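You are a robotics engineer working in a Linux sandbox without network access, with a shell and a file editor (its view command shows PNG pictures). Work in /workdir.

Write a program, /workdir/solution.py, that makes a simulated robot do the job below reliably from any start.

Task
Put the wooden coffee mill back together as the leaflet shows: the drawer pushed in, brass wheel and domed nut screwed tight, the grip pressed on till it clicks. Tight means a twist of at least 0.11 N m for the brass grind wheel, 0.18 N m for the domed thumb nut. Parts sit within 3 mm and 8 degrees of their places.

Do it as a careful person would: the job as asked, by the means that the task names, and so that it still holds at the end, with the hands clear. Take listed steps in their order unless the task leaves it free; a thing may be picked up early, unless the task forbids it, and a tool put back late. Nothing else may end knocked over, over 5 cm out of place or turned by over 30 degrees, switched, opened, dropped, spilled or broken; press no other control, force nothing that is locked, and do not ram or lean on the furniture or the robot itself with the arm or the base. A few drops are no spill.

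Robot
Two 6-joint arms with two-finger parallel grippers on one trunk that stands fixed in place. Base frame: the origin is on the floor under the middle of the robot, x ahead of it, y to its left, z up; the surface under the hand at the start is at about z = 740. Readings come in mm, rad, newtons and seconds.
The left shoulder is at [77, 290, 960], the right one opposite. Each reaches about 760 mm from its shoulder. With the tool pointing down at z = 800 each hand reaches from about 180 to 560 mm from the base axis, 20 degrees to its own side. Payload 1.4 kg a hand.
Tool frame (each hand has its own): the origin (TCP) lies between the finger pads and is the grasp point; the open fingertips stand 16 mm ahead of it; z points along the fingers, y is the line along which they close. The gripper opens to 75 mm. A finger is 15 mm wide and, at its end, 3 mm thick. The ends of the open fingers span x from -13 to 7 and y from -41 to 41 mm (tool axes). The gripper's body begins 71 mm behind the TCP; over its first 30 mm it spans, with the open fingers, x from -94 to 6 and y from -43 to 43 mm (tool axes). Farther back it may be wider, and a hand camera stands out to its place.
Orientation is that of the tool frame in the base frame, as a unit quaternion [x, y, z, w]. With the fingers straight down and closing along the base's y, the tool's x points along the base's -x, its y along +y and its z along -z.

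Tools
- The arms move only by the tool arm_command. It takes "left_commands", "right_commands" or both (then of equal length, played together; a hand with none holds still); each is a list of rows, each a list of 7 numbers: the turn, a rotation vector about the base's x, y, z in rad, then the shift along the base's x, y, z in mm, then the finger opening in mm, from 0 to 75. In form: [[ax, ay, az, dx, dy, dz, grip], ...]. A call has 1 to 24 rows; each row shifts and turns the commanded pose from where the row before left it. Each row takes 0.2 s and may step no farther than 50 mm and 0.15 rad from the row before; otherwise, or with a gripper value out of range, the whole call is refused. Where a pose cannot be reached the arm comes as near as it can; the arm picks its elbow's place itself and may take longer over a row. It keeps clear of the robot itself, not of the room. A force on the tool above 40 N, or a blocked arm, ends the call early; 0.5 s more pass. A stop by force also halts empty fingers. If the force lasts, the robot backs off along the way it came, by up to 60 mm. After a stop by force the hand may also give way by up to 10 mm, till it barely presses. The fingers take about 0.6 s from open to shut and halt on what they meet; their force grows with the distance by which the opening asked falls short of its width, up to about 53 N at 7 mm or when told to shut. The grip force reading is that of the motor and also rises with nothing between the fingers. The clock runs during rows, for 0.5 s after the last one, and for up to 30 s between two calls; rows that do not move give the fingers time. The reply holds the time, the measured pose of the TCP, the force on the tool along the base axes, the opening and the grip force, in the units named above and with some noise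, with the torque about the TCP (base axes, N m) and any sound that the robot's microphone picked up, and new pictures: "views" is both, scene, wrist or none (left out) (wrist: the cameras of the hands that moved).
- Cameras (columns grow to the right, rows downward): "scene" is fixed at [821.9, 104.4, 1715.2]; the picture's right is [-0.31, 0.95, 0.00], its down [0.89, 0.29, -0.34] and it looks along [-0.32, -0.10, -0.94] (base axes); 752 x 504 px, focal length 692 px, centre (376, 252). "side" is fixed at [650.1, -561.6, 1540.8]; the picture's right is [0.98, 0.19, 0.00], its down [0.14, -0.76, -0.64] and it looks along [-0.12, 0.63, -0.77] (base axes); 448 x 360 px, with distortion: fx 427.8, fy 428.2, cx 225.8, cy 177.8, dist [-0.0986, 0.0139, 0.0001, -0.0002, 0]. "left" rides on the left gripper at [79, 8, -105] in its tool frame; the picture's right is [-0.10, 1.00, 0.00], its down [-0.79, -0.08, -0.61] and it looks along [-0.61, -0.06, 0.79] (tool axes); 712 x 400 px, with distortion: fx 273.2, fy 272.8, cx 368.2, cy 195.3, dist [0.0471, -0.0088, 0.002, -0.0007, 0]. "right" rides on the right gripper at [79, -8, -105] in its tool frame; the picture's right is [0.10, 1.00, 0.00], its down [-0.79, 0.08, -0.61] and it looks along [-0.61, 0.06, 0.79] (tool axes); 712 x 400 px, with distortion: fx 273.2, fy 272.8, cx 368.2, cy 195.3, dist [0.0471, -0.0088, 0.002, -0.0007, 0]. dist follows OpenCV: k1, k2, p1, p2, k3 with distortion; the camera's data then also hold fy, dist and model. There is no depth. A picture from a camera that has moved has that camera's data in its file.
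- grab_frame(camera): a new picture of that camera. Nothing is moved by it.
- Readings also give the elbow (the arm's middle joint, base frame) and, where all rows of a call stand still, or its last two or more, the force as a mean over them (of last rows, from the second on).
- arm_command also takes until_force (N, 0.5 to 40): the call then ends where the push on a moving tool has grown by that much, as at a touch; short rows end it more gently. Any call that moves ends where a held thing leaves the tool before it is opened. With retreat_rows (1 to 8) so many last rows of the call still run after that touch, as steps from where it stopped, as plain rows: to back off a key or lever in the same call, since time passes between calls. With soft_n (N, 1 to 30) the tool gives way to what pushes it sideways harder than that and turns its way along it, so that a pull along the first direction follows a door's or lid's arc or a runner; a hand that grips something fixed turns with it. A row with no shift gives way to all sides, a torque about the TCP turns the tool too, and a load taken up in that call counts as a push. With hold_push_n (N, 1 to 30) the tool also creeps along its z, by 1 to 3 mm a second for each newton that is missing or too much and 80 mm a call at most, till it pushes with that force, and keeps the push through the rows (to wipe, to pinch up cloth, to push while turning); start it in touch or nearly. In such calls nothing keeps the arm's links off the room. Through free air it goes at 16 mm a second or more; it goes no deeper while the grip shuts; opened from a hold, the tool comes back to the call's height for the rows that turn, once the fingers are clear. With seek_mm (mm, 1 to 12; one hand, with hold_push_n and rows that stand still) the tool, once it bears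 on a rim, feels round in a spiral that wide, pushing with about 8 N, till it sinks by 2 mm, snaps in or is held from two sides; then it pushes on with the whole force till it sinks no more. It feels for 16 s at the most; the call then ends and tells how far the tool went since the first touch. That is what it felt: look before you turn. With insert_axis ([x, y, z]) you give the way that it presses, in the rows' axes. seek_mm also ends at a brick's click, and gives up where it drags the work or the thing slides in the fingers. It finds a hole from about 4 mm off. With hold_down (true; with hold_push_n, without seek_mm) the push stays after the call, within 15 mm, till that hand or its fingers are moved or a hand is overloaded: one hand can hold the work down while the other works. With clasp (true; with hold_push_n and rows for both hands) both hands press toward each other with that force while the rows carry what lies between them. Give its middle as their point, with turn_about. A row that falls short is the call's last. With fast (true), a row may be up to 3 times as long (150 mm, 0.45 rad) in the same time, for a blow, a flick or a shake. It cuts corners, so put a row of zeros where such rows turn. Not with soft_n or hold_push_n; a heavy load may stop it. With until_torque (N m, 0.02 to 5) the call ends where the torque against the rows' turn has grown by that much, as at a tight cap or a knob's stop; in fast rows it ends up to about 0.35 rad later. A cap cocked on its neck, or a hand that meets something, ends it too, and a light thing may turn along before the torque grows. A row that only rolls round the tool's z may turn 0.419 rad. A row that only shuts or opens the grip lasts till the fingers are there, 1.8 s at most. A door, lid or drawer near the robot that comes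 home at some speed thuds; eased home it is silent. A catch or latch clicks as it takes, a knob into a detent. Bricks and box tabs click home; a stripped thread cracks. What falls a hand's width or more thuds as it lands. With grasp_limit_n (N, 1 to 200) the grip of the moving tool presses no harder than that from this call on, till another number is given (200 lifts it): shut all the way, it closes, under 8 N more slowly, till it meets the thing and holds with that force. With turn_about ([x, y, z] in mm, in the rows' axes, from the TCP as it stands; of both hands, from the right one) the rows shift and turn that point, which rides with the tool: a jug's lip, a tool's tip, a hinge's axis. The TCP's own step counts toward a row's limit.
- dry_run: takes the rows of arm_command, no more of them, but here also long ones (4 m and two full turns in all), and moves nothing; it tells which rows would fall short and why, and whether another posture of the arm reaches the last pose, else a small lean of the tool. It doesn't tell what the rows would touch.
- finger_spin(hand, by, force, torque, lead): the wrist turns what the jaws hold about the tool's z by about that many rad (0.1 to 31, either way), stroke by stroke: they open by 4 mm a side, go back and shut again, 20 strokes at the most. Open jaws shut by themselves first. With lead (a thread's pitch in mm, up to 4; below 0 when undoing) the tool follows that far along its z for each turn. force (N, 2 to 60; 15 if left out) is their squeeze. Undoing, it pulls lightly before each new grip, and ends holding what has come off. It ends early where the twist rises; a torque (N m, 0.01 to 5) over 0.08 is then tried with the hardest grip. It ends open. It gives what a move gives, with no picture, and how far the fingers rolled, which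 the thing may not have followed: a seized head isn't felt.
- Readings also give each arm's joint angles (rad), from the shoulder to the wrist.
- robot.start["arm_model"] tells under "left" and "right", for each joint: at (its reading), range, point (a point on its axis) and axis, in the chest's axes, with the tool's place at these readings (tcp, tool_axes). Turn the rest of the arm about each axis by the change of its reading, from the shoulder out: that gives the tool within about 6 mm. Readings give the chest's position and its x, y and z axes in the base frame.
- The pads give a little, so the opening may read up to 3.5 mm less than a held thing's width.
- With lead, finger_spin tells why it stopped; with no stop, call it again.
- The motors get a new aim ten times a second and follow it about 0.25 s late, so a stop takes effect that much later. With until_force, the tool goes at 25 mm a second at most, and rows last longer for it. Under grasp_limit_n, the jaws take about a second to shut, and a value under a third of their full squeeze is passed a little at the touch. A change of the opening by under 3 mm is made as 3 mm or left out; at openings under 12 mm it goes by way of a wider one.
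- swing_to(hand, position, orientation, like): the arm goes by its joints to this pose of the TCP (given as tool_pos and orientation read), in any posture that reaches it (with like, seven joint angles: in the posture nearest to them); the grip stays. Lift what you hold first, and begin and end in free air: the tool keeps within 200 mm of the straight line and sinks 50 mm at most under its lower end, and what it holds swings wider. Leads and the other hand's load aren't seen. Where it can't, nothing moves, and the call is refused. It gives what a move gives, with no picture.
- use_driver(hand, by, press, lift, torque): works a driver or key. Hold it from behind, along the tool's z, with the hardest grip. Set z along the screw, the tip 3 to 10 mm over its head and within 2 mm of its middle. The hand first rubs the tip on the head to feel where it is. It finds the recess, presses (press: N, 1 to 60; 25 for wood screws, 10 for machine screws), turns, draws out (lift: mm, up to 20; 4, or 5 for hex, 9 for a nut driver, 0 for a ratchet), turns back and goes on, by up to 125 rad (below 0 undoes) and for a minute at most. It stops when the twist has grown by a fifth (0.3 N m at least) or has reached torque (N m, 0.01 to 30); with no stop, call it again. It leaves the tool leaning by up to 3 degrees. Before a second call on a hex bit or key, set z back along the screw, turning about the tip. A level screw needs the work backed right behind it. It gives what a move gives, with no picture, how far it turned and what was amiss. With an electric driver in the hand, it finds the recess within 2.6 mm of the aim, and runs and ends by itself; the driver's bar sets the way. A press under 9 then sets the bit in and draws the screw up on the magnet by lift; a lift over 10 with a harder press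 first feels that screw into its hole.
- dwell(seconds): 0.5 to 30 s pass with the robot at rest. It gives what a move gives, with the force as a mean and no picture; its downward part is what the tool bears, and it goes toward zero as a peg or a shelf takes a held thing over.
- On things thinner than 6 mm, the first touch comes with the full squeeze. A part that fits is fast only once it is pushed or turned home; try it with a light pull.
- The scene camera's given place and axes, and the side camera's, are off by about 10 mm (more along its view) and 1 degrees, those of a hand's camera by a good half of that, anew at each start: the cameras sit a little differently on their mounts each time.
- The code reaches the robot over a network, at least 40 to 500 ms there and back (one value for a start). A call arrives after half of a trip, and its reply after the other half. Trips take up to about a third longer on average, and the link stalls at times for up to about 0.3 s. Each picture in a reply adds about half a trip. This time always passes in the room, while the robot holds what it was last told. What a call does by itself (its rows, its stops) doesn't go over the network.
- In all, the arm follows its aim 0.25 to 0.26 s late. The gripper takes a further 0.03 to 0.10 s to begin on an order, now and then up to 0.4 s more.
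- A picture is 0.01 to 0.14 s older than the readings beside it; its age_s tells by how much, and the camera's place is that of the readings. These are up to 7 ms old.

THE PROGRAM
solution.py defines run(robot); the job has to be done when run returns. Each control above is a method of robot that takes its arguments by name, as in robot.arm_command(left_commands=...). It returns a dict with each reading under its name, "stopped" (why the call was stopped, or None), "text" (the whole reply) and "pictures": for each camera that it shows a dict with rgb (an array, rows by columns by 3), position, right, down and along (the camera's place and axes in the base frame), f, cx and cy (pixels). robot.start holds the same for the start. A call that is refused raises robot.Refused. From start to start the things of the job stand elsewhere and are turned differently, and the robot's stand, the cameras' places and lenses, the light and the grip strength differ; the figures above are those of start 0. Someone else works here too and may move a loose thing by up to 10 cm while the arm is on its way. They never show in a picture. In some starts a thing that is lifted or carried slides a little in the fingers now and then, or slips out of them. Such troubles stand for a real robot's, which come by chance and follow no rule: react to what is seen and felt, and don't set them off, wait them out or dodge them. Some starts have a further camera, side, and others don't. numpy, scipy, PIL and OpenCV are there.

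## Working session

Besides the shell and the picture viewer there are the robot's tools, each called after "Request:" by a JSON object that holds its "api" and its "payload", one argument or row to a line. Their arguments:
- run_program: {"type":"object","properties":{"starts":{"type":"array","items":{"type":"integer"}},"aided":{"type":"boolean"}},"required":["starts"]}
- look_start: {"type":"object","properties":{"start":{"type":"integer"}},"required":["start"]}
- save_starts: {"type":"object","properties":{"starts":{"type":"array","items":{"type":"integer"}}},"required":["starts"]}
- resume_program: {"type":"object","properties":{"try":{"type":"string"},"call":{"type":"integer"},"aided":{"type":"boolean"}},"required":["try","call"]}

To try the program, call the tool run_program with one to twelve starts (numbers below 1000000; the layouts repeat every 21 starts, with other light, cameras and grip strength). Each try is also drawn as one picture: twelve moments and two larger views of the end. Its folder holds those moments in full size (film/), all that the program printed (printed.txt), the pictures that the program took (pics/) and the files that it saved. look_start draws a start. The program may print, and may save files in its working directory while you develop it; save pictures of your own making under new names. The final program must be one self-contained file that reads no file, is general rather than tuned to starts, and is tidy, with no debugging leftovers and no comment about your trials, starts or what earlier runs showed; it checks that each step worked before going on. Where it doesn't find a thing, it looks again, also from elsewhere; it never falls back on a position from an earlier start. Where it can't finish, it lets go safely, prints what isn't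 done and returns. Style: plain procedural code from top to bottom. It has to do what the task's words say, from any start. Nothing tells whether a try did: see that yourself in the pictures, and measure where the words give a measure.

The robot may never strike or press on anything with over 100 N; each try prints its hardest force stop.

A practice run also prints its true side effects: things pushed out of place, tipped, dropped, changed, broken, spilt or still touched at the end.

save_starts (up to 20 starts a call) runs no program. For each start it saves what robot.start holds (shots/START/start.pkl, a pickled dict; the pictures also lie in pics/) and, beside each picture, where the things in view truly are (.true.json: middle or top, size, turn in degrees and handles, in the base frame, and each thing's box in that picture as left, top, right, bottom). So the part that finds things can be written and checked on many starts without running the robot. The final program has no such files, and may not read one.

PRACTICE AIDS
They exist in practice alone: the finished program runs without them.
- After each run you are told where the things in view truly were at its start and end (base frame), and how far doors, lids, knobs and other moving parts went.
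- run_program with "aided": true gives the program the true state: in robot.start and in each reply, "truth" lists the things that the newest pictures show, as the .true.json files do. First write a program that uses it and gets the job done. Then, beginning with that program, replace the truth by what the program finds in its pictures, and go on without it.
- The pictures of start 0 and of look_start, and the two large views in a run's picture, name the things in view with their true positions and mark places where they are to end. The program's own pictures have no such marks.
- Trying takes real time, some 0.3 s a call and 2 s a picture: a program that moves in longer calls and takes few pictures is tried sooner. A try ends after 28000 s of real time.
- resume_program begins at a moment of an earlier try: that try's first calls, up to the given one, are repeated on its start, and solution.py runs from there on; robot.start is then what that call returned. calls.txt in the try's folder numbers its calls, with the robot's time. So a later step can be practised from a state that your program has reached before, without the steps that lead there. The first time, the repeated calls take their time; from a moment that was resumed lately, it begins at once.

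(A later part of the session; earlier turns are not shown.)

```bash
cd /workdir/dev; cat p/3_vision.py p/5_motion.py
```

```text
# ---------------------------------------------------------------- seeing

def to_pixels(view, points):
    """Pixel places of points given in the camera's axes."""
    depth = np.maximum(points[..., 2], 1.0)
    x, y = np.clip(points[..., 0] / depth, -2, 2), np.clip(points[..., 1] / depth, -1.3, 1.3)
    (k1, k2, p1, p2, k3), lens = view["dist"], view["lens"]
    r = x * x + y * y
    gain = 1 + r * (k1 + r * (k2 + r * k3))
    return np.stack([lens[0, 0] * (x * gain + 2 * p1 * x * y + p2 * (r + 2 * x * x)) + lens[0, 2],
                     lens[1, 1] * (y * gain + p1 * (r + 2 * y * y) + 2 * p2 * x * y) + lens[1, 2]], -1)


def to_rays(view, pixels):
    """Directions, in the camera's axes, in which these pixels look."""
    flat = cv2.undistortPointsIter(np.asarray(pixels, float)[:, None], view["lens"], view["dist"], None, None, (3, 20, 1e-9))
    return np.c_[flat[:, 0], np.ones(len(flat))]


def values_at(image, pixels):
    """The values of the nearest pixels."""
    column, row = np.moveaxis(np.rint(pixels).astype(int), -1, 0)
    return image[np.clip(row, 0, image.shape[0] - 1), np.clip(column, 0, image.shape[1] - 1)]


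def hidden(points, triangles):
    """Which points lie behind one of the triangles; all in the camera's axes."""
    a, b, c = triangles[:, 0], triangles[:, 1], triangles[:, 2]
    volume = (a * np.cross(b, c)).sum(1)
    a, b, c, volume = (values[volume < -1e-3] for values in (a, b, c, volume))
    u, v, w = ((np.cross(p, q) / volume[:, None]) @ points.T for p, q in ((b, c), (c, a), (a, b)))
    return ((u >= 0) & (v >= 0) & (w >= 0) & (u + v + w > 1 + 0.7 / np.linalg.norm(points, axis=1))).any(0)


def outline(view, shape, place, screens=(), cell=3.0):
    """Indices of the edge points of a shape that the camera sees; place takes the shape to the camera's axes."""
    eye = -place[:3, 3] @ place[:3, :3]
    facing = np.einsum("nkj,nj->nk", shape["normals"], eye - shape["points"]) > 0
    index = np.r_[np.where(facing[:, 0] != facing[:, 1])[0], np.where(shape["sharp"] & facing.all(1))[0]]
    points = apply(place, shape["points"][index])
    pixels = to_pixels(view, points)
    keep = np.where((points[:, 2] > 25) & values_at(view["free"], pixels).astype(bool))[0]
    keep = keep[np.unique((pixels[keep] // cell) @ [1, 4096], return_index=True)[1]]
    for triangles in (apply(place, shape["triangles"]), *screens):
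        keep = keep[~hidden(points[keep], triangles)]
    return index[keep]


def edge_frame(view, points, along):
    """Pixel places and unit normals, in the picture, of edge points given in the camera's axes."""
    pixels = to_pixels(view, points)
    run = to_pixels(view, points + 0.1 * along) - pixels
    run /= np.linalg.norm(run, axis=-1, keepdims=True) + 1e-9
    return pixels, np.stack([-run[..., 1], run[..., 0]], -1)


def find_edges(view, pixels, normals, reach):
    """Distance along each normal to the likeliest edge in the picture, and how clear that edge is (0 to 1)."""
    steps = np.arange(-np.ceil(reach) - 1.5, np.ceil(reach) + 1.6, 0.5)
    runs = np.array([-1.2, 0, 1.2])[:, None] * (normals[:, ::-1] * [1, -1])[:, None]
    grid = (pixels[:, None] + steps[:, None] * normals[:, None])[:, :, None] + runs[:, None]
    samples = cv2.remap(view["image"], grid.reshape(len(pixels), -1, 2).astype(np.float32), None, cv2.INTER_LINEAR,
                        borderMode=cv2.BORDER_REPLICATE)
    profile = samples.reshape(len(pixels), len(steps), 3, 3).mean(2)
    slope = np.linalg.norm(profile[:, 2:] - profile[:, :-2], axis=-1)
    before, here, after = slope[:, :-2], slope[:, 1:-1], slope[:, 2:]
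    clear = ((here >= after) & (here > before)) * here ** 2 / (here ** 2 + 9.0 ** 2)
    row, best = np.arange(len(pixels)), (clear * here ** 0.25 * np.exp(-(steps[2:-2] / reach) ** 2)).argmax(1)
    between = np.clip((after - before) / (2 * here - before - after + 1e-6), -1, 1)[row, best]
    return steps[best + 2] + 0.25 * between, clear[row, best]


def edge_rows(view, shape, pose, index, reach):
    """For edge points of a shape: where they are in the room, the picture's offset there, its rate per mm and its weight."""
    place = np.linalg.inv(view["pose"]) @ pose
    points = apply(place, shape["points"][index])
    pixels, normals = edge_frame(view, points, shape["along"][index] @ place[:3, :3].T)
    offset, clear = find_edges(view, pixels, normals, reach)
    rate = ((to_pixels(view, points[:, None] + 0.01 * view["pose"][:3, :3]) - pixels[:, None]) * normals[:, None]).sum(-1) / 0.01
    return apply(pose, shape["points"][index]), offset, rate, clear / (1 + (offset / (0.4 * reach)) ** 2)


def camera_pose(picture):
    left, _, right = np.linalg.svd(np.column_stack([picture["right"], picture["down"], picture["along"]]))
    return pose_of(left @ right, picture["position"])


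def finger_poses(tool, gap):
    return {side: tool @ upright([0, side * gap / 2, 0]) for side in FINGERS}


def blot(mask, view, points, margin):
    """Blanks the part of a picture mask that these room points span."""
    local = apply(np.linalg.inv(view["pose"]), points)
    hull = cv2.convexHull(np.rint(to_pixels(view, local[local[:, 2] > 5])).astype(np.int32))
    if hull is not None:
        cv2.fillConvexPoly(mask, hull, 0)
        cv2.polylines(mask, [hull], True, 0, 2 * margin)


def view_of(camera, picture):
    """A picture with what the arms read when it was taken."""
    rgb = np.ascontiguousarray(picture["rgb"][..., :3])
    view = {"camera": camera, "rgb": rgb, "image": cv2.GaussianBlur(rgb, (0, 0), 0.6),
            "lens": np.array([[picture["f"], 0, picture["cx"] - 0.5], [0, picture.get("fy", picture["f"]), picture["cy"] - 0.5], [0, 0, 1]]),
            "dist": np.array(picture.get("dist", np.zeros(5)), float), "arms": {hand: (*posture(hand), gap_of(hand)) for hand in SIDE}}
    if camera not in SIDE:
        view["slack"] = SCENE_SLACK / (15 if camera in LINK else 1)
        return placed_view(view, LINK.get(camera, camera_pose(picture)))
    view["joints"], view["lag"], view["gap"], view["slack"] = *view["arms"][camera], POSE_SLACK
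    return placed_view(view, true_tool(camera, view["joints"], view["lag"]) @ eye_of(camera))


def placed_view(view, pose):
    """A view with its camera at this pose, and with the robot's own body masked out."""
    view = {**view, "pose": pose, "free": np.pad(np.ones(np.subtract(view["rgb"].shape[:2], 8), np.uint8), 4), "fingers": {}}
    view.pop("slope", None)
    for hand, (joints, lag, gap) in view["arms"].items():
        if hand == view["camera"]:
            tool = view["tool"] = pose @ np.linalg.inv(eye_of(hand))
            blot(view["free"], view, apply(tool, slab([(52, 62, -92), (52, 62, -60)], -42)[0]), 5)
        else:
            tool = true_tool(hand, joints, lag)
            centres, radii = arm_balls(hand, link_joints(hand, tool)[None], np.zeros((0, 4)))
            centres = apply(np.linalg.inv(pose), centres[0])
            for centre, pixel, radius in zip(centres, to_pixels(view, centres), radii):
                if centre[2] > radius:
                    cv2.circle(view["free"], np.rint(pixel).astype(int), int(view["lens"][0, 0] * (radius + 4) / centre[2]), 0, -1)
        view["fingers"][hand] = [apply(place, FINGERS[side]["triangles"]) for side, place in finger_poses(tool, gap).items()]
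    return view


def eye_of(hand):
    """The hand camera's pose in the axes of the fingers."""
    return np.linalg.inv(ARM[hand]["fingers"]) @ mount_of(hand, ARM[hand]["errors"])


def look(camera):
    return view_of(camera, LINK["robot"].grab_frame(camera=camera)["pictures"][camera])


def seen_edges(view, name, pose, others, cell=3.0):
    """The outline of a thing, less what the fingers and the other things cover."""
    to_camera = np.linalg.inv(view["pose"])
    sight = pose[:3, 3] - view["pose"][:3, 3]
    screens = [triangles for pair in view["fingers"].values() for triangles in pair]
    for other, other_pose in others.items():
        offset = other_pose[:3, 3] - view["pose"][:3, 3]
        aside = np.linalg.norm(offset - sight * np.clip(offset @ sight / (sight @ sight), 0, 1))
        if other != name and aside < EXTENT[name] + EXTENT[other]:
            screens.append(apply(other_pose, SHAPES[other]["triangles"]))
    return outline(view, SHAPES[name], to_camera @ pose, [apply(to_camera, triangles) for triangles in screens], cell)


def fit(views, poses, spreads, reaches):
    """Moves things, and the cameras within their slack, till the things' outlines lie on the pictures' edges.

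    What is mounted goes along with the mill. Returns the new poses, for each thing the share of its outline that lies
    on an edge and that outline's length, and the cameras' poses.
    """
    names, views = list(poses), [dict(view) for view in views]
    members = [(i, name, np.eye(4)) for i, name in enumerate(names)]
    members += [(names.index(MILL), name, np.linalg.inv(WORLD[MILL]) @ WORLD[name]) for name in MOUNTED if MILL in poses and name not in poses]
    first = np.array([*poses.values(), *(view["pose"] for view in views)])
    trust = 1 / np.concatenate([spreads[name] * [1, 1, 1, 1, 1, 0.01 if spins_freely(name, poses[name]) else 1] for name in names]
                               + [view["slack"] for view in views]) ** 2
    now, edges = first, {}
    for turn, reach in enumerate(reaches):
        system, pull = np.diag(trust), -trust * step_between(first, now).ravel()
        placed = {**WORLD, **{name: now[i] @ relative for i, name, relative in members}}
        on_edge, total = np.zeros(len(names)), np.zeros(len(names))
        for k, view in enumerate(views, len(names)):
            view["pose"] = now[k]
            for i, name, _ in members:
                if turn % 2 == 0:
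                    edges[k, name] = seen_edges(view, name, placed[name], placed)
                if len(edges[k, name]) < 4:
                    continue
                points, offset, rate, weight = edge_rows(view, SHAPES[name], placed[name], edges[k, name], reach)
                rows = np.c_[rate, np.cross(points - now[i, :3, 3], rate), -rate, -np.cross(points - now[k, :3, 3], rate)]
                where = np.r_[6 * i:6 * i + 6, 6 * k:6 * k + 6]
                system[np.ix_(where, where)] += rows.T @ (rows * weight[:, None]) / EDGE_NOISE ** 2
                pull[where] += rows.T @ (weight * offset) / EDGE_NOISE ** 2
                on_edge[i] += (weight > 0.12).sum()
                total[i] += len(weight)
        now = nudged(now, np.linalg.solve(system, pull).reshape(-1, 6))
    return dict(zip(names, now)), {name: (on_edge[i] / max(total[i], 1), total[i]) for i, name in enumerate(names)}, now[len(names):]


def slope_map(view, mask):
    """Per pixel, the doubled direction of the picture's edge there, scaled by how clear that edge is."""
    smooth = cv2.GaussianBlur(view["rgb"].astype(np.float32), (0, 0), 1.0)
    across, down = (cv2.Sobel(smooth, -1, *way) / 8 for way in ((1, 0), (0, 1)))
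    terms = np.dstack([(across ** 2 - down ** 2).sum(2), 2 * (across * down).sum(2)])
    return (terms * (mask / ((across ** 2 + down ** 2).sum(2) + 16))[..., None]).astype(np.float16)


def sampled(view, image, points, shifts):
    """For each shift of some room points, what an image of the view holds where they come to lie; yields it in parts."""
    to_camera = np.linalg.inv(view["pose"])
    for part in np.array_split(shifts, len(shifts) * len(points) // 60000 + 1):
        yield values_at(image, to_pixels(view, apply(to_camera, points) + (part @ to_camera[:3, :3].T)[:, None]))


def edge_score(view, name, pose, shifts, others):
    """For each shift of a thing: how much of its outline runs along edges, and that outline's length."""
    index = seen_edges(view, name, pose, others, 4.0)
    if not len(index):
        return np.zeros(len(shifts)), 0
    if "slope" not in view:
        view["slope"] = slope_map(view, view["free"])
    index = index[::len(index) // 160 + 1]
    place, points = np.linalg.inv(view["pose"]) @ pose, SHAPES[name]["points"][index]
    x, y = edge_frame(view, apply(place, points), SHAPES[name]["along"][index] @ place[:3, :3].T)[1].T
    return np.concatenate([np.maximum(slope[..., 0] * (x * x - y * y) + slope[..., 1] * 2 * x * y, 0).sum(1)
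                           for slope in sampled(view, view["slope"], apply(pose, points), shifts)]), len(index)


def grid(span, step, heights=(0,)):
    line = np.arange(-np.ceil(span / step), np.ceil(span / step) + 1) * step
    return np.stack(np.meshgrid(line, line, heights), -1).reshape(-1, 3)


def best_place(views, name, poses, shifts):
    """Of some poses of a thing, each with some shifts, the one whose outline the pictures bear out best."""
    scores = []
    for pose in poses:
        parts = [edge_score(view, name, pose, shifts, WORLD) for view in views]
        scores.append(sum(score for score, _ in parts) / (sum(count for _, count in parts) + 10))
    which, shift = np.unravel_index(np.argmax(scores), np.shape(scores))
    return shifted(poses[which], shifts[shift]), scores[which][shift]


def best_turn(views, name, pose, most=20):
    """The turn of a thing about its own axis, by at most so many degrees, that the pictures bear out best."""
    return best_place(views, name, pose @ upright(np.zeros(3), np.arange(-most, most + 1) * DEGREE), np.zeros((1, 3)))[0]


# ---------------------------------------------------------------- keeping clear

def hand_balls(hand, gap, load=None):
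    """Balls (x, y, z, radius) in the tool's axes that cover the fingers and what they hold."""
    balls = [(x, side * (gap / 2 + thick), z, thick + 0.5) for side in (1, -1)
             for back, thick, z in ((-8, 1.2, 14), (-14, 2, 7), (-19, 2.6, -1), (-24, 3.5, -11), (-29, 5.5, -23), (-36, 8.5, -38), (-48, 11.5, -55))
             for x in np.linspace(back, 6 - thick, 4)]
    if load is not None:
        name, hold = load
        points = SHAPES[name]["points"]
        points = points[np.unique(points // (EXTENT[name] / 4) @ [1, 99, 9999], return_index=True)[1]]
        balls += [(*point, 0.0) for point in apply(hold, points)]
    return np.array(balls)


def arm_balls(hand, links, balls):
    """Centres and radii of these balls on the tool, and of further ones that cover the arm, for each row of joints."""
    tool, (root, knee, bend, cuff, palm, under) = chain(hand, links)
    body = ([(x, 0, -72, 10) for x in (-20, -36, -52)] + [(x, y, -86, 17) for x in (-9, -44, -79) for y in (-31, 0, 31)]
            + [(-44, 0, z, 33) for z in (-110, -135, -160, -180)])
    camera = ([(x, 6 * SIDE[hand], -124, 9) for x in (0, 20, 40, 60)] + [(83, 8 * SIDE[hand], -123, 14)]
              + [(x, y + 8 * SIDE[hand], z, 2) for x, z in ((99.5, -123), (87.5, -108)) for y in (-9, 9)])
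    balls, tool = np.r_[balls, body, camera], tool @ ARM[hand]["fingers"]
    upper, fore = np.linspace(0.35, 1, 13)[:, None], np.linspace(0.15, 1, 11)[:, None]
    centres = np.concatenate([balls[:, :3] @ np.swapaxes(tool[:, :3, :3], 1, 2) + tool[:, None, :3, 3],
                              root[:, None] + upper * (knee - root)[:, None], bend[:, None] + fore * (cuff - bend)[:, None],
                              np.stack([(5 * root + knee) / 6, knee, cuff, palm - 55 * under, cuff - 45 * under], 1)], 1)
    return apply(ARM[hand]["base"], centres), np.r_[balls[:, 3], np.full(13, 30.5), np.full(11, 29), 40, 45, 42, 38, 30]


def solids_of(name, pose):
    return [(pose @ local, half, rounding) for local, half, rounding in SOLIDS[name]]


def solids_but(*names):
    """The solids of all things but these, and of the places that are not this job's."""
    return KEEP_OUT + [solid for name, pose in WORLD.items() if name not in names for solid in solids_of(name, pose)]


def distance_to(solids, points):
    """How far each point lies outside of the nearest solid."""
    nearest = np.full(points.shape[:-1], np.inf)
    for pose, half, rounding in solids:
        x, y, z = np.moveaxis(abs((points - pose[:3, 3]) @ pose[:3, :3]) - half + [rounding, rounding, 0], -1, 0)
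        flat = np.hypot(np.maximum(x, 0), np.maximum(y, 0)) + np.minimum(np.maximum(x, y), 0) - rounding
        nearest = np.minimum(nearest, np.hypot(np.maximum(flat, 0), np.maximum(z, 0)) + np.minimum(np.maximum(flat, z), 0))
    return nearest


def clearance(hand, links, balls, solids, both=True):
    """The least distance from the arm to the solids, the table and the other arm, for each row of joints.

    The fingers and their load may come down to the table.
    """
    centres, radii = arm_balls(hand, links, balls)
    room = np.minimum(distance_to(solids, centres), centres[..., 2] - TABLE + 8 * (np.arange(len(radii)) < len(balls))) - radii
    if both:
        other = OTHER[hand]
        others, other_radii = arm_balls(other, link_joints(other, tool_now(other))[None], hand_balls(other, gap_of(other))[1::4])
        apart = cdist(centres.reshape(-1, 3), others[0]) - other_radii
        room = np.minimum(room, apart.min(1).reshape(room.shape) - radii - 6)
    return room.min(1)


def room_for(hand, tools, balls, solids, both=True):
    """The clearance at true tool poses, of any array shape; -100 where the arm does not reach."""
    links = link_joints(hand, tools.reshape(-1, 4, 4))
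    left = range_left(hand, links)
    room, within = np.full(len(links), -100.0), np.where(left > 0)[0]
    for part in np.array_split(within, len(within) // 400 + 1):
        if len(part):
            room[part] = np.minimum(clearance(hand, links[part], balls, solids, both), 4 + 200 * left[part])
    return room.reshape(tools.shape[:-2])


def route(hand, goal, margin, gap):
    """Corners of a way in joint space from where the arm is to the goal's joints."""
    arm = ARM[hand]
    balls, solids = hand_balls(hand, gap, arm["load"]), solids_but(*(arm["load"] or ())[:1])
    start = link_joints(hand, tool_now(hand))
    ends = np.array([start, goal])
    end_room = np.minimum(clearance(hand, ends, balls, solids), margin) - 1

    def passable(a, b):
        links = a + (b - a) * np.linspace(0, 1, int(abs(b - a).max() / 0.025) + 2)[:, None]
        needed = np.minimum((end_room + 50 * abs(links[:, None] - ends).max(2)).min(1), margin)
        return (clearance(hand, links, balls, solids) >= needed).all()

    random = np.random.default_rng(0)
    trees, way = ([[start]], [[goal]]), [start, goal] if passable(start, goal) else None
    for turn in range(1500):
        if way:
            break
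        near, far = trees[turn % 2], trees[1 - turn % 2]
        wander = 0.15 + turn / 600
        corner = near[random.integers(len(near))][-1] + wander * (random.normal(0, [0.5, 1, 1, 1, 0.6, 0.6]) - [0, 0.6, 0, 0, 0, 0])
        branch = min(near, key=lambda path: abs(path[-1] - corner).sum())
        if range_left(hand, corner) > 0 and clearance(hand, corner[None], balls, solids)[0] > margin and passable(branch[-1], corner):
            near.append(branch + [corner])
            for other in sorted(far, key=lambda path: abs(path[-1] - corner).sum())[:2]:
                if not way and passable(corner, other[-1]):
                    way = (near[-1] + other[::-1])[::1 - 2 * (turn % 2)]
    if not way:
        raise Trouble(f"the {hand} arm finds no free way")
    corners = way[:1]
    while len(way) > 1:
        way = way[next(k for k in range(len(way) - 1, 0, -1) if k == 1 or passable(way[0], way[k])):]
        corners.append(way[0])
    return corners


# ---------------------------------------------------------------- moving

def read_pose(hand):
    reading = LINK["reading"]
    return pose_of(Rotation.from_quat(reading[hand + "_orientation"]).as_matrix(), reading[hand + "_tool_pos"])


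def posture(hand):
    """The motors' angles, and by how much they trail their aim."""
    joints = unchain(hand, read_pose(hand))
    return joints, unchain(hand, ARM[hand]["aim"]) - joints


def tool_now(hand):
    return true_tool(hand, *posture(hand))


def gap_of(hand):
    return float(np.clip(LINK["reading"][hand + "_finger_gap"], 0, 75))


def force_on(hand):
    reading = LINK["reading"]
    return np.array(reading.get(hand + "_mean force", reading[hand + "_force"]), float)


def send(hand, aims, opening=None, rest=1, **options):
    """Sets the fingers, plays a row of commanded poses and rests for some rows; returns why it was stopped, if it was."""
    arm, steps = ARM[hand], []
    if opening is not None:
        arm["opening"], steps = float(np.clip(opening, 0, 75)), [np.zeros(6)]
    for aim in aims:
        # The robot takes shifts in tenths of a millimetre.
        steps.append(np.rint(step_between(arm["aim"], aim) * ROW_GRAIN) / ROW_GRAIN)
        arm["aim"] = nudged(arm["aim"], steps[-1])
    # A stretched arm goes on swinging for a while.
    rest += 5 * (unchain(hand, arm["aim"])[2] < 0.85)
    rows = np.array([[*step[3:], *step[:3], arm["opening"]] for step in steps + [np.zeros(6)] * rest])
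    for part in np.array_split(rows, -(-len(rows) // 24)):
        LINK["reading"] = LINK["robot"].arm_command(**{hand + "_commands": part.tolist()}, **options)
        LINK["heard"] += str(LINK["reading"].get("heard", ""))
        stopped = LINK["reading"]["stopped"] or next((key for key in LINK["reading"] if "out of reach" in key), None)
        if stopped:
            arm["aim"] = read_pose(hand)
            break
    if arm["load"]:
        name, hold = arm["load"]
        WORLD[name] = tool_now(hand) @ hold
        if gap_of(hand) < arm["held"] - 4:
            arm["load"] = None
            forget(name)
            raise Trouble(f"the {name} slipped out of the fingers")
    return stopped


def paced(hand, aims, pace):
    """Picks poses along a fine row of joint angles: they ease in and out, and no step is much longer than pace (mm)."""
    poses = chain(hand, np.clip(aims, JOINT_LOW, JOINT_HIGH))[0]
    steps = step_between(poses[:-1], poses[1:])
    turns = np.maximum(np.linalg.norm(steps[:, 3:], axis=1), abs(np.diff(aims, axis=0)).max(1))
    length = np.r_[0, np.cumsum(np.maximum(np.linalg.norm(steps[:, :3], axis=1) / pace, turns / min(0.11, 0.02 * pace)) + 1e-9)]
    count = int(np.ceil(length[-1] + min(2.5, 2 * length[-1])))
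    speed = np.minimum(np.minimum(np.arange(1, count + 1), np.arange(count, 0, -1)), 3)
    at = np.interp(np.cumsum(speed) / speed.sum() * length[-1], length, np.arange(len(poses)))
    index = np.minimum(at.astype(int), len(steps) - 1)
    return nudged(poses[index], steps[index] * (at - index)[:, None])


def between(start, end, count=12):
    return nudged(start, np.linspace(0, 1, count)[:, None] * step_between(start, end))


def aims_for(hand, tools, push=None):
    """The motors' angles for true poses, led by what it takes to bear the load and to push (N, N m) at the tool."""
    arm = ARM[hand]
    motors = motor_joints(hand, link_joints(hand, tools))
    wrench = np.r_[0, 0, WEIGHT.get(arm["load"][0], 0) if arm["load"] else 0, 0, 0, 0] + (0 if push is None else push)
    return motors + (jacobian(hand, motors) @ wrench[..., None])[..., 0] / STIFFNESS


def follow(hand, tools, pace=20.0, push=None, **options):
    """Moves through a fine row of true poses, which begins where the tool is."""
    aims = aims_for(hand, tools, push)
    aims += FRICTION * np.clip(np.gradient(aims, axis=0) * len(aims) / (2 * FRICTION), -1, 1)
    aims += np.linspace(1, 0, len(aims))[:, None] * (unchain(hand, ARM[hand]["aim"]) - aims[0])
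    return send(hand, paced(hand, aims, pace), **options)


def glide(hand, tool, pace=15.0, **options):
    return follow(hand, between(tool_now(hand), tool), pace, **options)


def travel(hand, tool, pace=32.0, margin=14.0, **options):
    """Goes to a true pose by a free way."""
    corners = route(hand, link_joints(hand, tool), margin, options.get("opening", gap_of(hand)))
    for a, b in zip(corners, corners[1:]):
        if follow(hand, ARM[hand]["base"] @ chain(hand, np.linspace(a, b, 40))[0] @ ARM[hand]["fingers"], pace, **options):
            raise Trouble(f"the {hand} arm was stopped on its way")


def settle(hand, tool, flat=0.6, high=1.0, tries=8):
    """Leads the motors till the soft arm rests at a true pose; returns whether it got there."""
    gain, last = np.ones(6), np.zeros(6)
    for attempt in range(tries + 1):
        now = tool_now(hand)
        miss = step_between(now, tool)
        if np.hypot(*miss[:2]) < flat and abs(miss[2]) < high and np.linalg.norm(miss[3:]) < 0.8 * DEGREE:
            return True
        if attempt < tries:
            aim = unchain(hand, ARM[hand]["aim"])
            change = link_joints(hand, tool) - link_joints(hand, now)
            lead = aim - aims_for(hand, now)
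            loose = np.clip(FRICTION - lead * np.sign(change), 0, 2 * FRICTION) * np.clip(change / (0.5 * FRICTION), -1, 1)
            gain, last = np.where(change * last < 0, 0.65 * gain, np.minimum(1.2 * gain, 1)), change
            send(hand, paced(hand, np.linspace(aim, aim + gain * (change + 0.7 * loose), 6), 15))
    return False
```

```bash
cd /workdir/dev; cat h.py e22.py t58.py t59.py t63.py t64.py lg.py
```

```text
# ================= DEV HARNESS
import pickle,glob,os,time,sys,traceback
np.set_printoptions(precision=1,suppress=True,linewidth=190)
NAMES={'table mill box':MILL,'grounds tray':DRAWER,'cone burr':CONE,'ring burr':BURR,'white sleeve':SLEEVE,'green hopper':HOPPER,'brass grind wheel':WHEEL,'red lock ring':LOCK,'black crank':CRANK,'domed thumb nut':NUT,'wooden crank grip':GRIP,'leaflet':LEAFLET}
ORIGIN={CRANK:[-38,0,0],DRAWER:[0,-23.6,0]}
DEV={'truth':{},'calls':0,'verbose':False,'n':0}
def note_truth(r):
    t=r.get('truth')
    if t:
        for x in (t['things'] if isinstance(t,dict) else t):
            if x['name'] in NAMES and not (x['name']=='leaflet' and x['centre'][1]<-400): DEV['truth'][NAMES[x['name']]]=x
def true_world():
    return {n:upright([*t['centre'][:2],t['foot_top_z'][0]],np.radians(t['yaw']))@upright(ORIGIN.get(n,[0,0,0])) for n,t in DEV['truth'].items()}
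class Proxy:
    def __init__(s,r): s.r=r; s.start=r.start; s.Refused=r.Refused; note_truth(r.start)
    def __getattr__(s,k):
        def f(**kw):
            DEV['calls']+=1; r=getattr(s.r,k)(**kw); note_truth(r)
            if r.get('stopped') and 'torque grew' not in r['stopped']: print('   [%d] STOP'%DEV['calls'],str(r['stopped'])[:140]); log('STOP',r['stopped'])
            ex={k:v for k,v in r.items() if k not in('pictures','text','truth','stopped','time_s','taken','stops so far','chest position','chest axes') and not k.startswith(('left_','right_')) and 'joints allow' not in k and 'stopped in' not in k and 'hardest press' not in k}
            if k=='arm_command':
                h='left' if 'left_commands' in kw else 'right'; old=LINK['reading']; LINK['reading']=r; T=tool_now(h); d=step_between(ARM[h]['aim'],read_pose(h)); LINK['reading']=old
                print(DEV['calls'],sys._getframe(2).f_code.co_name,sys._getframe(3).f_code.co_name,h[0],len(kw[h+'_commands']),'t',r['time_s'],T[:3,3],tdesc(T),'lag',d[:3],'%.1f'%np.degrees(np.linalg.norm(d[3:])),'F',np.array(r[h+'_force']),'gap',r[h+'_finger_gap'],r[h+'_grasp_force'],file=TRACE)
            if ex: log('EXTRA',str(ex)[:400])
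            return r
        return f
def slim(v): return {k:x for k,x in v.items() if k not in('image','slope')}
def fat(v): v['image']=cv2.GaussianBlur(v['rgb'],(0,0),0.6); return v
def checkpoint(name,**more):
    LINK['reading']=r=LINK['robot'].dwell(seconds=0.5)
    pickle.dump(dict(ARM=ARM,WORLD=WORLD,MOUNTED=MOUNTED,LINK={k:v for k,v in LINK.items() if k not in('robot','reading')},reading={k:v for k,v in r.items() if k!='pictures'},DEV=DEV,name=name,more=more),open(f'ck_{name}.pkl','wb'))
    log('CK',name,'call',DEV['calls'],'t',r['time_s'],'cpu %.0f'%time.process_time())
def restore(robot):
    if robot.start['time_s']==0: return None
    best=None
    for f in glob.glob('/workdir/runs/*/ck_*.pkl'):
        c=pickle.load(open(f,'rb')); r=c['reading']
        d=abs(r['time_s']-robot.start['time_s'])+sum(abs(np.subtract(r[h+'_tool_pos'],robot.start[h+'_tool_pos'])).sum() for h in SIDE)
        if best is None or d<best[0]: best=d,c,f
    d,c,f=best; log('restored',f,'diff %.2f'%d); LINK['heard']=''; ARM.update(c['ARM']); WORLD.update(c['WORLD']); LINK.update(c['LINK']); DEV.update(c['DEV']); LINK.update(robot=robot,reading=robot.start); WORLD.setdefault(SPINDLE,WORLD[MILL]); MOUNTED[:]=c.get('MOUNTED',[SPINDLE]); [ARM[h].setdefault('held',0) for h in SIDE]; return c['name']
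def overlay(v,poses=None,g=0.7):
    poses=poses or WORLD; im=(255*(v['rgb'][...,::-1]/255.)**g).astype(np.uint8); im=cv2.resize(im,None,fx=2,fy=2,interpolation=cv2.INTER_CUBIC); inv=np.linalg.inv(v['pose'])
    for n,P in poses.items():
        i=seen_edges(v,n,P,{**WORLD,**poses})
        for p in to_pixels(v,apply(inv@P,SHAPES[n]['points'][i]))*2+.5: cv2.circle(im,(int(p[0]*8),int(p[1]*8)),7,(255,0,255),-1,cv2.LINE_AA,3)
    return im
def shot(tag,*views):
    for v in views: DEV['n']+=1; cv2.imwrite(f"ov_{DEV['n']:03d}_{tag}_{v['camera']}.jpg",overlay(v))
def rep(hand,tag=''):
    T=tool_now(hand); r=LINK['reading']; d=step_between(ARM[hand]['aim'],read_pose(hand))
    print(' ',tag,hand[0],'p',T[:3,3],'lag',d[:3],np.degrees(d[3:]),'F',force_on(hand),'T',np.round(np.array(r[hand+'_torque'])*100),'gap',r[hand+'_finger_gap'],r[hand+'_grasp_force'])
def compare(names=None):
    T=true_world(); G=WORLD[MILL]@np.linalg.inv(T[MILL])
    for n in names or WORLD:
        if n in T and n in WORLD: print('   %-12s'%n,WORLD[n][:3,3],'err',WORLD[n][:3,3]-T[n][:3,3],'yaw %.1f/%.0f'%(np.degrees(yaw_of(WORLD[n])),DEV['truth'][n]['yaw']),'lean %.1f/%s'%(np.degrees(lean_of(WORLD[n])),DEV['truth'][n]['tilt']))
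def jrep(h,tag=''):
    j,l=posture(h); r=LINK['reading']
    print(tag,'p',tool_now(h)[:3,3],'jlag',np.degrees(l),'F',force_on(h),'T',np.round(np.array(r[h+'_torque'])*100),'gap',r[h+'_finger_gap'],r[h+'_grasp_force'])
def tr(name,tag=''):
    r=LINK['robot'].grab_frame(camera='scene'); T=true_world(); t=DEV['truth'][name]
    print('   TRUE',tag,name.split()[-1],apply(np.linalg.inv(T[MILL]),T[name][:3,3]),t['yaw'],t['tilt'],'| mill',T[MILL][:2,3],DEV['truth'][MILL]['yaw'],DEV['truth'][MILL]['tilt'],'| est',apply(np.linalg.inv(WORLD[MILL]),WORLD[name][:3,3]))
def wrench(hand):
    j,l=posture(hand); J=jacobian(hand,j); w=np.linalg.solve(J,l*STIFFNESS)
    return 'lag %s T %s F %s'%(np.round(np.degrees(l)*10),np.round(np.array(LINK['reading'][hand+'_torque'])*100),force_on(hand))
LOG=open('log.txt','a',buffering=1); TRACE=open('trace.txt','a',buffering=1)
_print=print
def log(*a): _print('[%d]'%DEV['calls'],*a,file=LOG)
def print(*a,**k):
    _print(*a,**k)
    if 'file' not in k: log('PRINT',*a)
def wrap(fname,after=None,before=None):
    f=globals()[fname]
    def g(*a,**k):
        if before: before(*a,**k)
        r=f(*a,**k)
        if after: after(r,*a,**k)
        return r
    globals()[fname]=g
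def tstr(name):
    if not DEV.get('aided'): return ''
    LINK['robot'].grab_frame(camera='scene'); T=true_world()
    if name not in T: return ''
    t=DEV['truth'][name]; m=DEV['truth'][MILL]
    return 'TRUE %s %s yaw %s tilt %s | mill %s %s %s'%(name,apply(np.linalg.inv(T[MILL]),T[name][:3,3]),t['yaw']-m['yaw'],t['tilt'],T[MILL][:2,3],m['yaw'],m['tilt'])
def tabs(name):
    if not DEV.get('aided'): return ''
    LINK['robot'].grab_frame(camera='scene'); t=DEV['truth'][name]; return 'TRUE %s tilt %s yaw %s'%(t['centre'],t['tilt'],t['yaw'])
def rel(name): return '%s yaw %.1f lean %.1f'%(apply(np.linalg.inv(WORLD[MILL]),WORLD[name][:3,3]),np.degrees(wrapped(yaw_of(WORLD[name])-yaw_of(WORLD[MILL]))),np.degrees(lean_of(WORLD[name])))
def tdesc(tool): return 'hd %.0f p %.0f'%(np.degrees(heading_of(tool)),np.degrees(np.arctan2(-tool[2,0],-tool[2,2])))+(' jaw %.0f'%np.degrees(np.arcsin(tool[2,1])) if abs(tool[2,1])>.1 else '')
def _fit(r,views,poses,*a,**k):
    out=''
    for n in poses:
        d=step_between(poses[n],r[0][n]); out+=' %s %.2f/%d d%s %.1f'%(n,*r[1][n],d[:3],np.degrees(np.linalg.norm(d[3:])))
    log('   fit',len(views),out)
    if len(views)<4 and sys._getframe(2).f_code.co_name!='review':
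        pickle.dump(dict(views=[slim(v) for v in views],WORLD=WORLD,poses=poses,result=r,by=sys._getframe(3).f_code.co_name,ARM=ARM,MOUNTED=MOUNTED),open('fit_%03d_%s.pkl'%(DEV['calls'],list(poses)[0].split()[-1]),'wb'))
        for v,c in zip(views,r[2]):
            DEV['n']+=1; cv2.imwrite('ov_%03d_c%d_%s_%s.jpg'%(DEV['n'],DEV['calls'],list(poses)[0].split()[-1],v['camera']),overlay({**v,'pose':c},r[0]),[1,70])
def instrument():
    wrap('fit',_fit)
    wrap('take',lambda r,h,n,t,*a:log('took',n,'gap',gap_of(h)),lambda h,n,t,*a:log('take',n,h,tdesc(t),WORLD[n][:3,3],'lean %.0f'%np.degrees(lean_of(WORLD[n])),'cpu %.0f'%time.process_time()))
    wrap('shut_on',None,lambda h,n,w:log('  shut at',(np.linalg.inv(tool_now(h))@WORLD[n])[:3,3]) if n not in TWIST or height_of(n)<50 else 0)
    wrap('settle',lambda r,h,t,*a:r or log('  unsettled',step_between(t,tool_now(h))[:3]))
    wrap('shift_mill',lambda r,g:log('shifted',step_between(g,WORLD[MILL])[:2],'%.1f'%np.degrees(step_between(g,WORLD[MILL])[5]),tstr(MILL)),lambda g:log('shift',step_between(WORLD[MILL],g)[:2],'%.0f'%np.degrees(step_between(WORLD[MILL],g)[5])))
    wrap('put_down',lambda r,h,p:log('put down',p[:3,3]))
    wrap('inspect_drawer',lambda r:log('  drawer',rel(DRAWER),tstr(DRAWER)))
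    wrap('push_drawer_home',lambda r:log('home',rel(DRAWER),tstr(DRAWER)))
    wrap('inspect_hold',lambda r,h:log('  hold',rel(ARM[h]['load'][0]),'tip',(WORLD[SPINDLE]-WORLD[MILL])[:2,3]))
    wrap('lower',lambda r,h,n,t:log('  lower',r,rel(n),tstr(n)))
    wrap('measure_drawer',lambda r,v,f:log('drawer out %.1f'%drawn_out(),v['camera'],tstr(DRAWER)))
    wrap('find_seated',lambda r,v,n,*a:log('seated',n,'%.1f'%(height_of(n)-HOME[n]),rel(n),tstr(n)))
    wrap('feel_in',lambda r,h,n,t,rad:log('  feel',rad,rel(n)))
    wrap('widest_stroke',lambda r,n:log('  strokes',r[0],np.degrees(r[1:])))
    wrap('twist',lambda r,h,n:log('  twist',r,tstr(n) if r else '',tstr(CRANK) if r and n==NUT else ''))
    wrap('press_grip',lambda r:log('pressed',tstr(GRIP),tstr(CRANK)))
    wrap('grasp_for_seat',lambda r,n:DEV.__setitem__('ease',r[0]))
    wrap('withdraw',None,lambda:log('withdraw',repr(sys.exc_info()[1])))
    wrap('overlook',None,lambda h:log('overlook'))
    wrap('candidates',lambda r,n,o,*a,**k:log('cands',n,len(o),*['| %.2f %.2f %s %.0f'%(m,s,apply(P,middle_of(n))[:2].round(),np.degrees(lean_of(P))) for m,s,P in r[:4]]))
    wrap('examine',lambda r,n,P:log('examined',n,r,'%s %.0f'%(apply(WORLD[n],middle_of(n)),np.degrees(lean_of(WORLD[n]))) if r else '',tabs(n)))
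    wrap('plan_regrasp',lambda r,n:log('no regrasp',n) if not r else log('regrasp',n,r[0],tdesc(r[1]),'w',r[2],'to',apply(r[3],middle_of(n)),'lean %.0f'%np.degrees(lean_of(r[3])),tdesc(r[3]@np.linalg.inv(WORLD[n])@r[1]),'cpu %.0f'%time.process_time()))
    wrap('set_on',None,lambda h,n,t:log('  ease %.0f'%DEV['ease']))
real_run=run
def run(robot):
    robot=Proxy(robot); done=restore(robot); DEV['aided']=bool(DEV['truth']); instrument()
    if done is None: begin(robot)
    def cal():
        survey(); LINK['first']=WORLD[MILL]
        if DEV['aided']:
            LINK['robot'].grab_frame(camera='scene'); T=true_world(); G=WORLD[MILL]@np.linalg.inv(T[MILL])
            log('survey errors',np.array([np.linalg.norm((WORLD[n]-G@T[n])[:2,3]) if n in WORLD and n in T else -1 for n in PARTS]))
    steps=[('drawer',lambda:fit_drawer(LINK['first']),())]+[(n.replace(' ','_'),fit_part,(n,)) for n in PARTS[1:]]
    names=[s[0] for s in steps]; name='cal'
    try:
        if done is None: cal(); checkpoint('cal')
        for name,f,a in steps[names.index(done)+1 if done in names else 0:]:
            attempt(f,*a); checkpoint(name)
        withdraw(); print('DONE',DEV['calls'])
    except Exception: print('FAILED in',name,DEV['calls'],traceback.format_exc()[-300:])
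    import resource; log('rss',resource.getrusage(0).ru_maxrss//1000,'cpu',time.process_time())
from lay import *
import time
files=sorted(glob.glob('/workdir/runs/04[79]_start*/fit_*_box.pkl'))[int(sys.argv[1])::2]
out=[]
for f in files:
    D=pickle.load(open(f,'rb'))
    if D['by']!='inspect_hold' or len(D['poses'])<2: continue
    ARM.update(D['ARM']); WORLD.clear(); WORLD.update(D['WORLD']); MOUNTED[:]=D['MOUNTED']; views=[fat(v) for v in D['views']]; hand=views[0]['camera']; name,hold=ARM[hand]['load']
    prior=views[0]['tool']@hold; old=D['poses'][name]; WORLD[name]=prior
    spreads={n:{MILL:NEARBY,name:IN_HAND}.get(n,NEARBY*[1,1,.3,1,1,1]) for n in D['poses']}
    shifts=grid(7.5,1.5,np.arange(-9,5,1.5)); parts=[edge_score(v,name,prior,shifts,WORLD) for v in views]; score=sum(s for s,_ in parts)/(sum(c for _,c in parts)+10)
    starts=[np.zeros(3)]
    for k in range(4):
        b=shifts[score.argmax()]; starts.append(b); score=np.where(np.linalg.norm(shifts-b,axis=1)<4,0,score)
    res=[]
    for s in starts:
        P,q,_=fit(views,{**{n:WORLD[n] for n in spreads},name:shifted(prior,s)},spreads,(5,4,3,2,1.5,1.2)); res.append((q[name][0],P[name][:3,3]-prior[:3,3]-(P[MILL][:3,3]-WORLD[MILL][:3,3])*0,np.degrees(np.linalg.norm(step_between(prior,P[name])[3:]))))
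    out.append((f[14:],name,res))
pickle.dump(out,open('/tmp/hold%s.pkl'%sys.argv[1],'wb'))
import pickle,numpy as np
np.set_printoptions(precision=1,suppress=True,linewidth=200)
R=sorted(pickle.load(open('/tmp/hold0.pkl','rb'))+pickle.load(open('/tmp/hold1.pkl','rb')),key=lambda r:r[0]); print(len(R))
for f,n,res in R:
    best=max(res,key=lambda r:r[0])
    if max(np.linalg.norm(res[k][1]-best[1]) for k in (0,1))>1.5 or best[0]<0.62: print(f[:20],n[:9],' | '.join('%.2f %s %.0f'%r for r in res[:4]))
d=np.array([max(res,key=lambda r:r[0])[1] for _,_,res in R]); print(np.percentile(np.hypot(d[:,0],d[:,1]),[50,90,97,100]),np.percentile(d[:,2],[0,3,50,97,100]))
from lay import *
from t50 import load_ck
def tdesc(tool): return 'hd %.0f pitch %.0f jaw %.0f'%(np.degrees(np.arctan2(tool[1,2],tool[0,2])),np.degrees(np.arccos(-tool[2,2])),np.degrees(np.arcsin(tool[2,1])))
def show(name,tag):
    t=time.time(); r=plan_sweep(name); s=''
    if r: old=WORLD[name]; WORLD[name]=shifted(old,r[2]); s='%s %s push %s handy %s'%(r[0],tdesc(r[1]),r[2],is_handy(name)); WORLD[name]=old
    print(tag,name,WORLD[name][:2,3],s or 'NONE','%.0fs'%(time.time()-t),flush=True)
load_ck('/workdir/runs/049_start18/ck_crank.pkl'); show(NUT,'18'); m=WORLD[MILL][:3,3]*[1,1,0]+TABLE*UP
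for p in ([730,10],[745,-20],[m[0]+95,m[1]],[m[0]+115,m[1]+15],[m[0]+130,m[1]-10],[m[0]-82,m[1]],[770,150]):
    WORLD[NUT]=upright([*p,TABLE]); print(is_handy(NUT),end=' '); show(NUT,'')
from lay import *
from t50 import load_ck
load_ck('/workdir/runs/049_start18/ck_crank.pkl'); name=NUT
if len(sys.argv)>1: WORLD[NUT]=upright([*map(float,sys.argv[1:3]),TABLE])
H,P,R=np.meshgrid(*(np.arange(*span) * DEGREE for span in ((-120, 121, 6), (0, 79, 3), (-105, 106, 15))))
tools = tool_pose(np.zeros(3), H,P) @ upright(np.zeros(3), R); ok=abs(tools[..., 2, 0]) < 0.8; H,P,R=H[ok],P[ok],R[ok]
tools = tools[ok] @ upright([-6, 0, -4])
bearings, balls = np.arctan2(tools[:, 1, 0], tools[:, 0, 0]), hand_balls("left", 0)
points, middle = apply(WORLD[name], SHAPES[name]["points"][::5]), apply(WORLD[name], middle_of(name)) * [1, 1, 0]
behind = 7 - ((points - middle) @ level(bearings).T).min(0)
lowest = (tools[:, 2, :3] @ balls[:, :3].T + tools[:, 2, 3:] - balls[:, 3]).min(1)
tools = shifted(tools, middle + np.outer(TABLE + 3 - lowest, UP) - behind[:, None] * level(bearings))
for hand in SIDE:
  for label,but in (('all',()),('nogrip',(GRIP,)),('noleaf',(GRIP,LEAFLET)),('none',list(WORLD))):
    r0=room_for(hand,tools,balls,solids_but(*but),False); r1=room_for(hand,shifted(tools,50*level(bearings)),balls,solids_but(name,*but),False); r=np.minimum(r0,r1); k=r.argmax()
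    print(hand,label,(r0>1).sum(),(r>1).sum(),'best %.1f'%r[k],np.degrees([H[k],P[k],R[k],bearings[k]]),'xz %.2f'%tools[k,2,0])
import sys,re,glob
# lg.py run start from to [f]  (f: with fit lines)
d=glob.glob('/workdir/runs/%03d_start%s'%(int(sys.argv[1]),sys.argv[2]))[0]; a,b=int(sys.argv[3]),int(sys.argv[4]); mode=sys.argv[5] if len(sys.argv)>5 else ''
if 't' in mode:
    for l in open(d+'/trace.txt'):
        if a<=int(l.split()[0])<=b: print(re.sub(r' +',' ',l.rstrip())[:190])
else:
  for l in open(d+'/log.txt'):
    m=re.match(r'\[(\d+)\]',l)
    if m and a<=int(m[1])<=b and ('f' in mode or ' fit ' not in l) and 'withdraw None' not in l and not ('twist False' in l): print(re.sub(r' +',' ',l.rstrip()).replace('mill box','mill')[:210])
```

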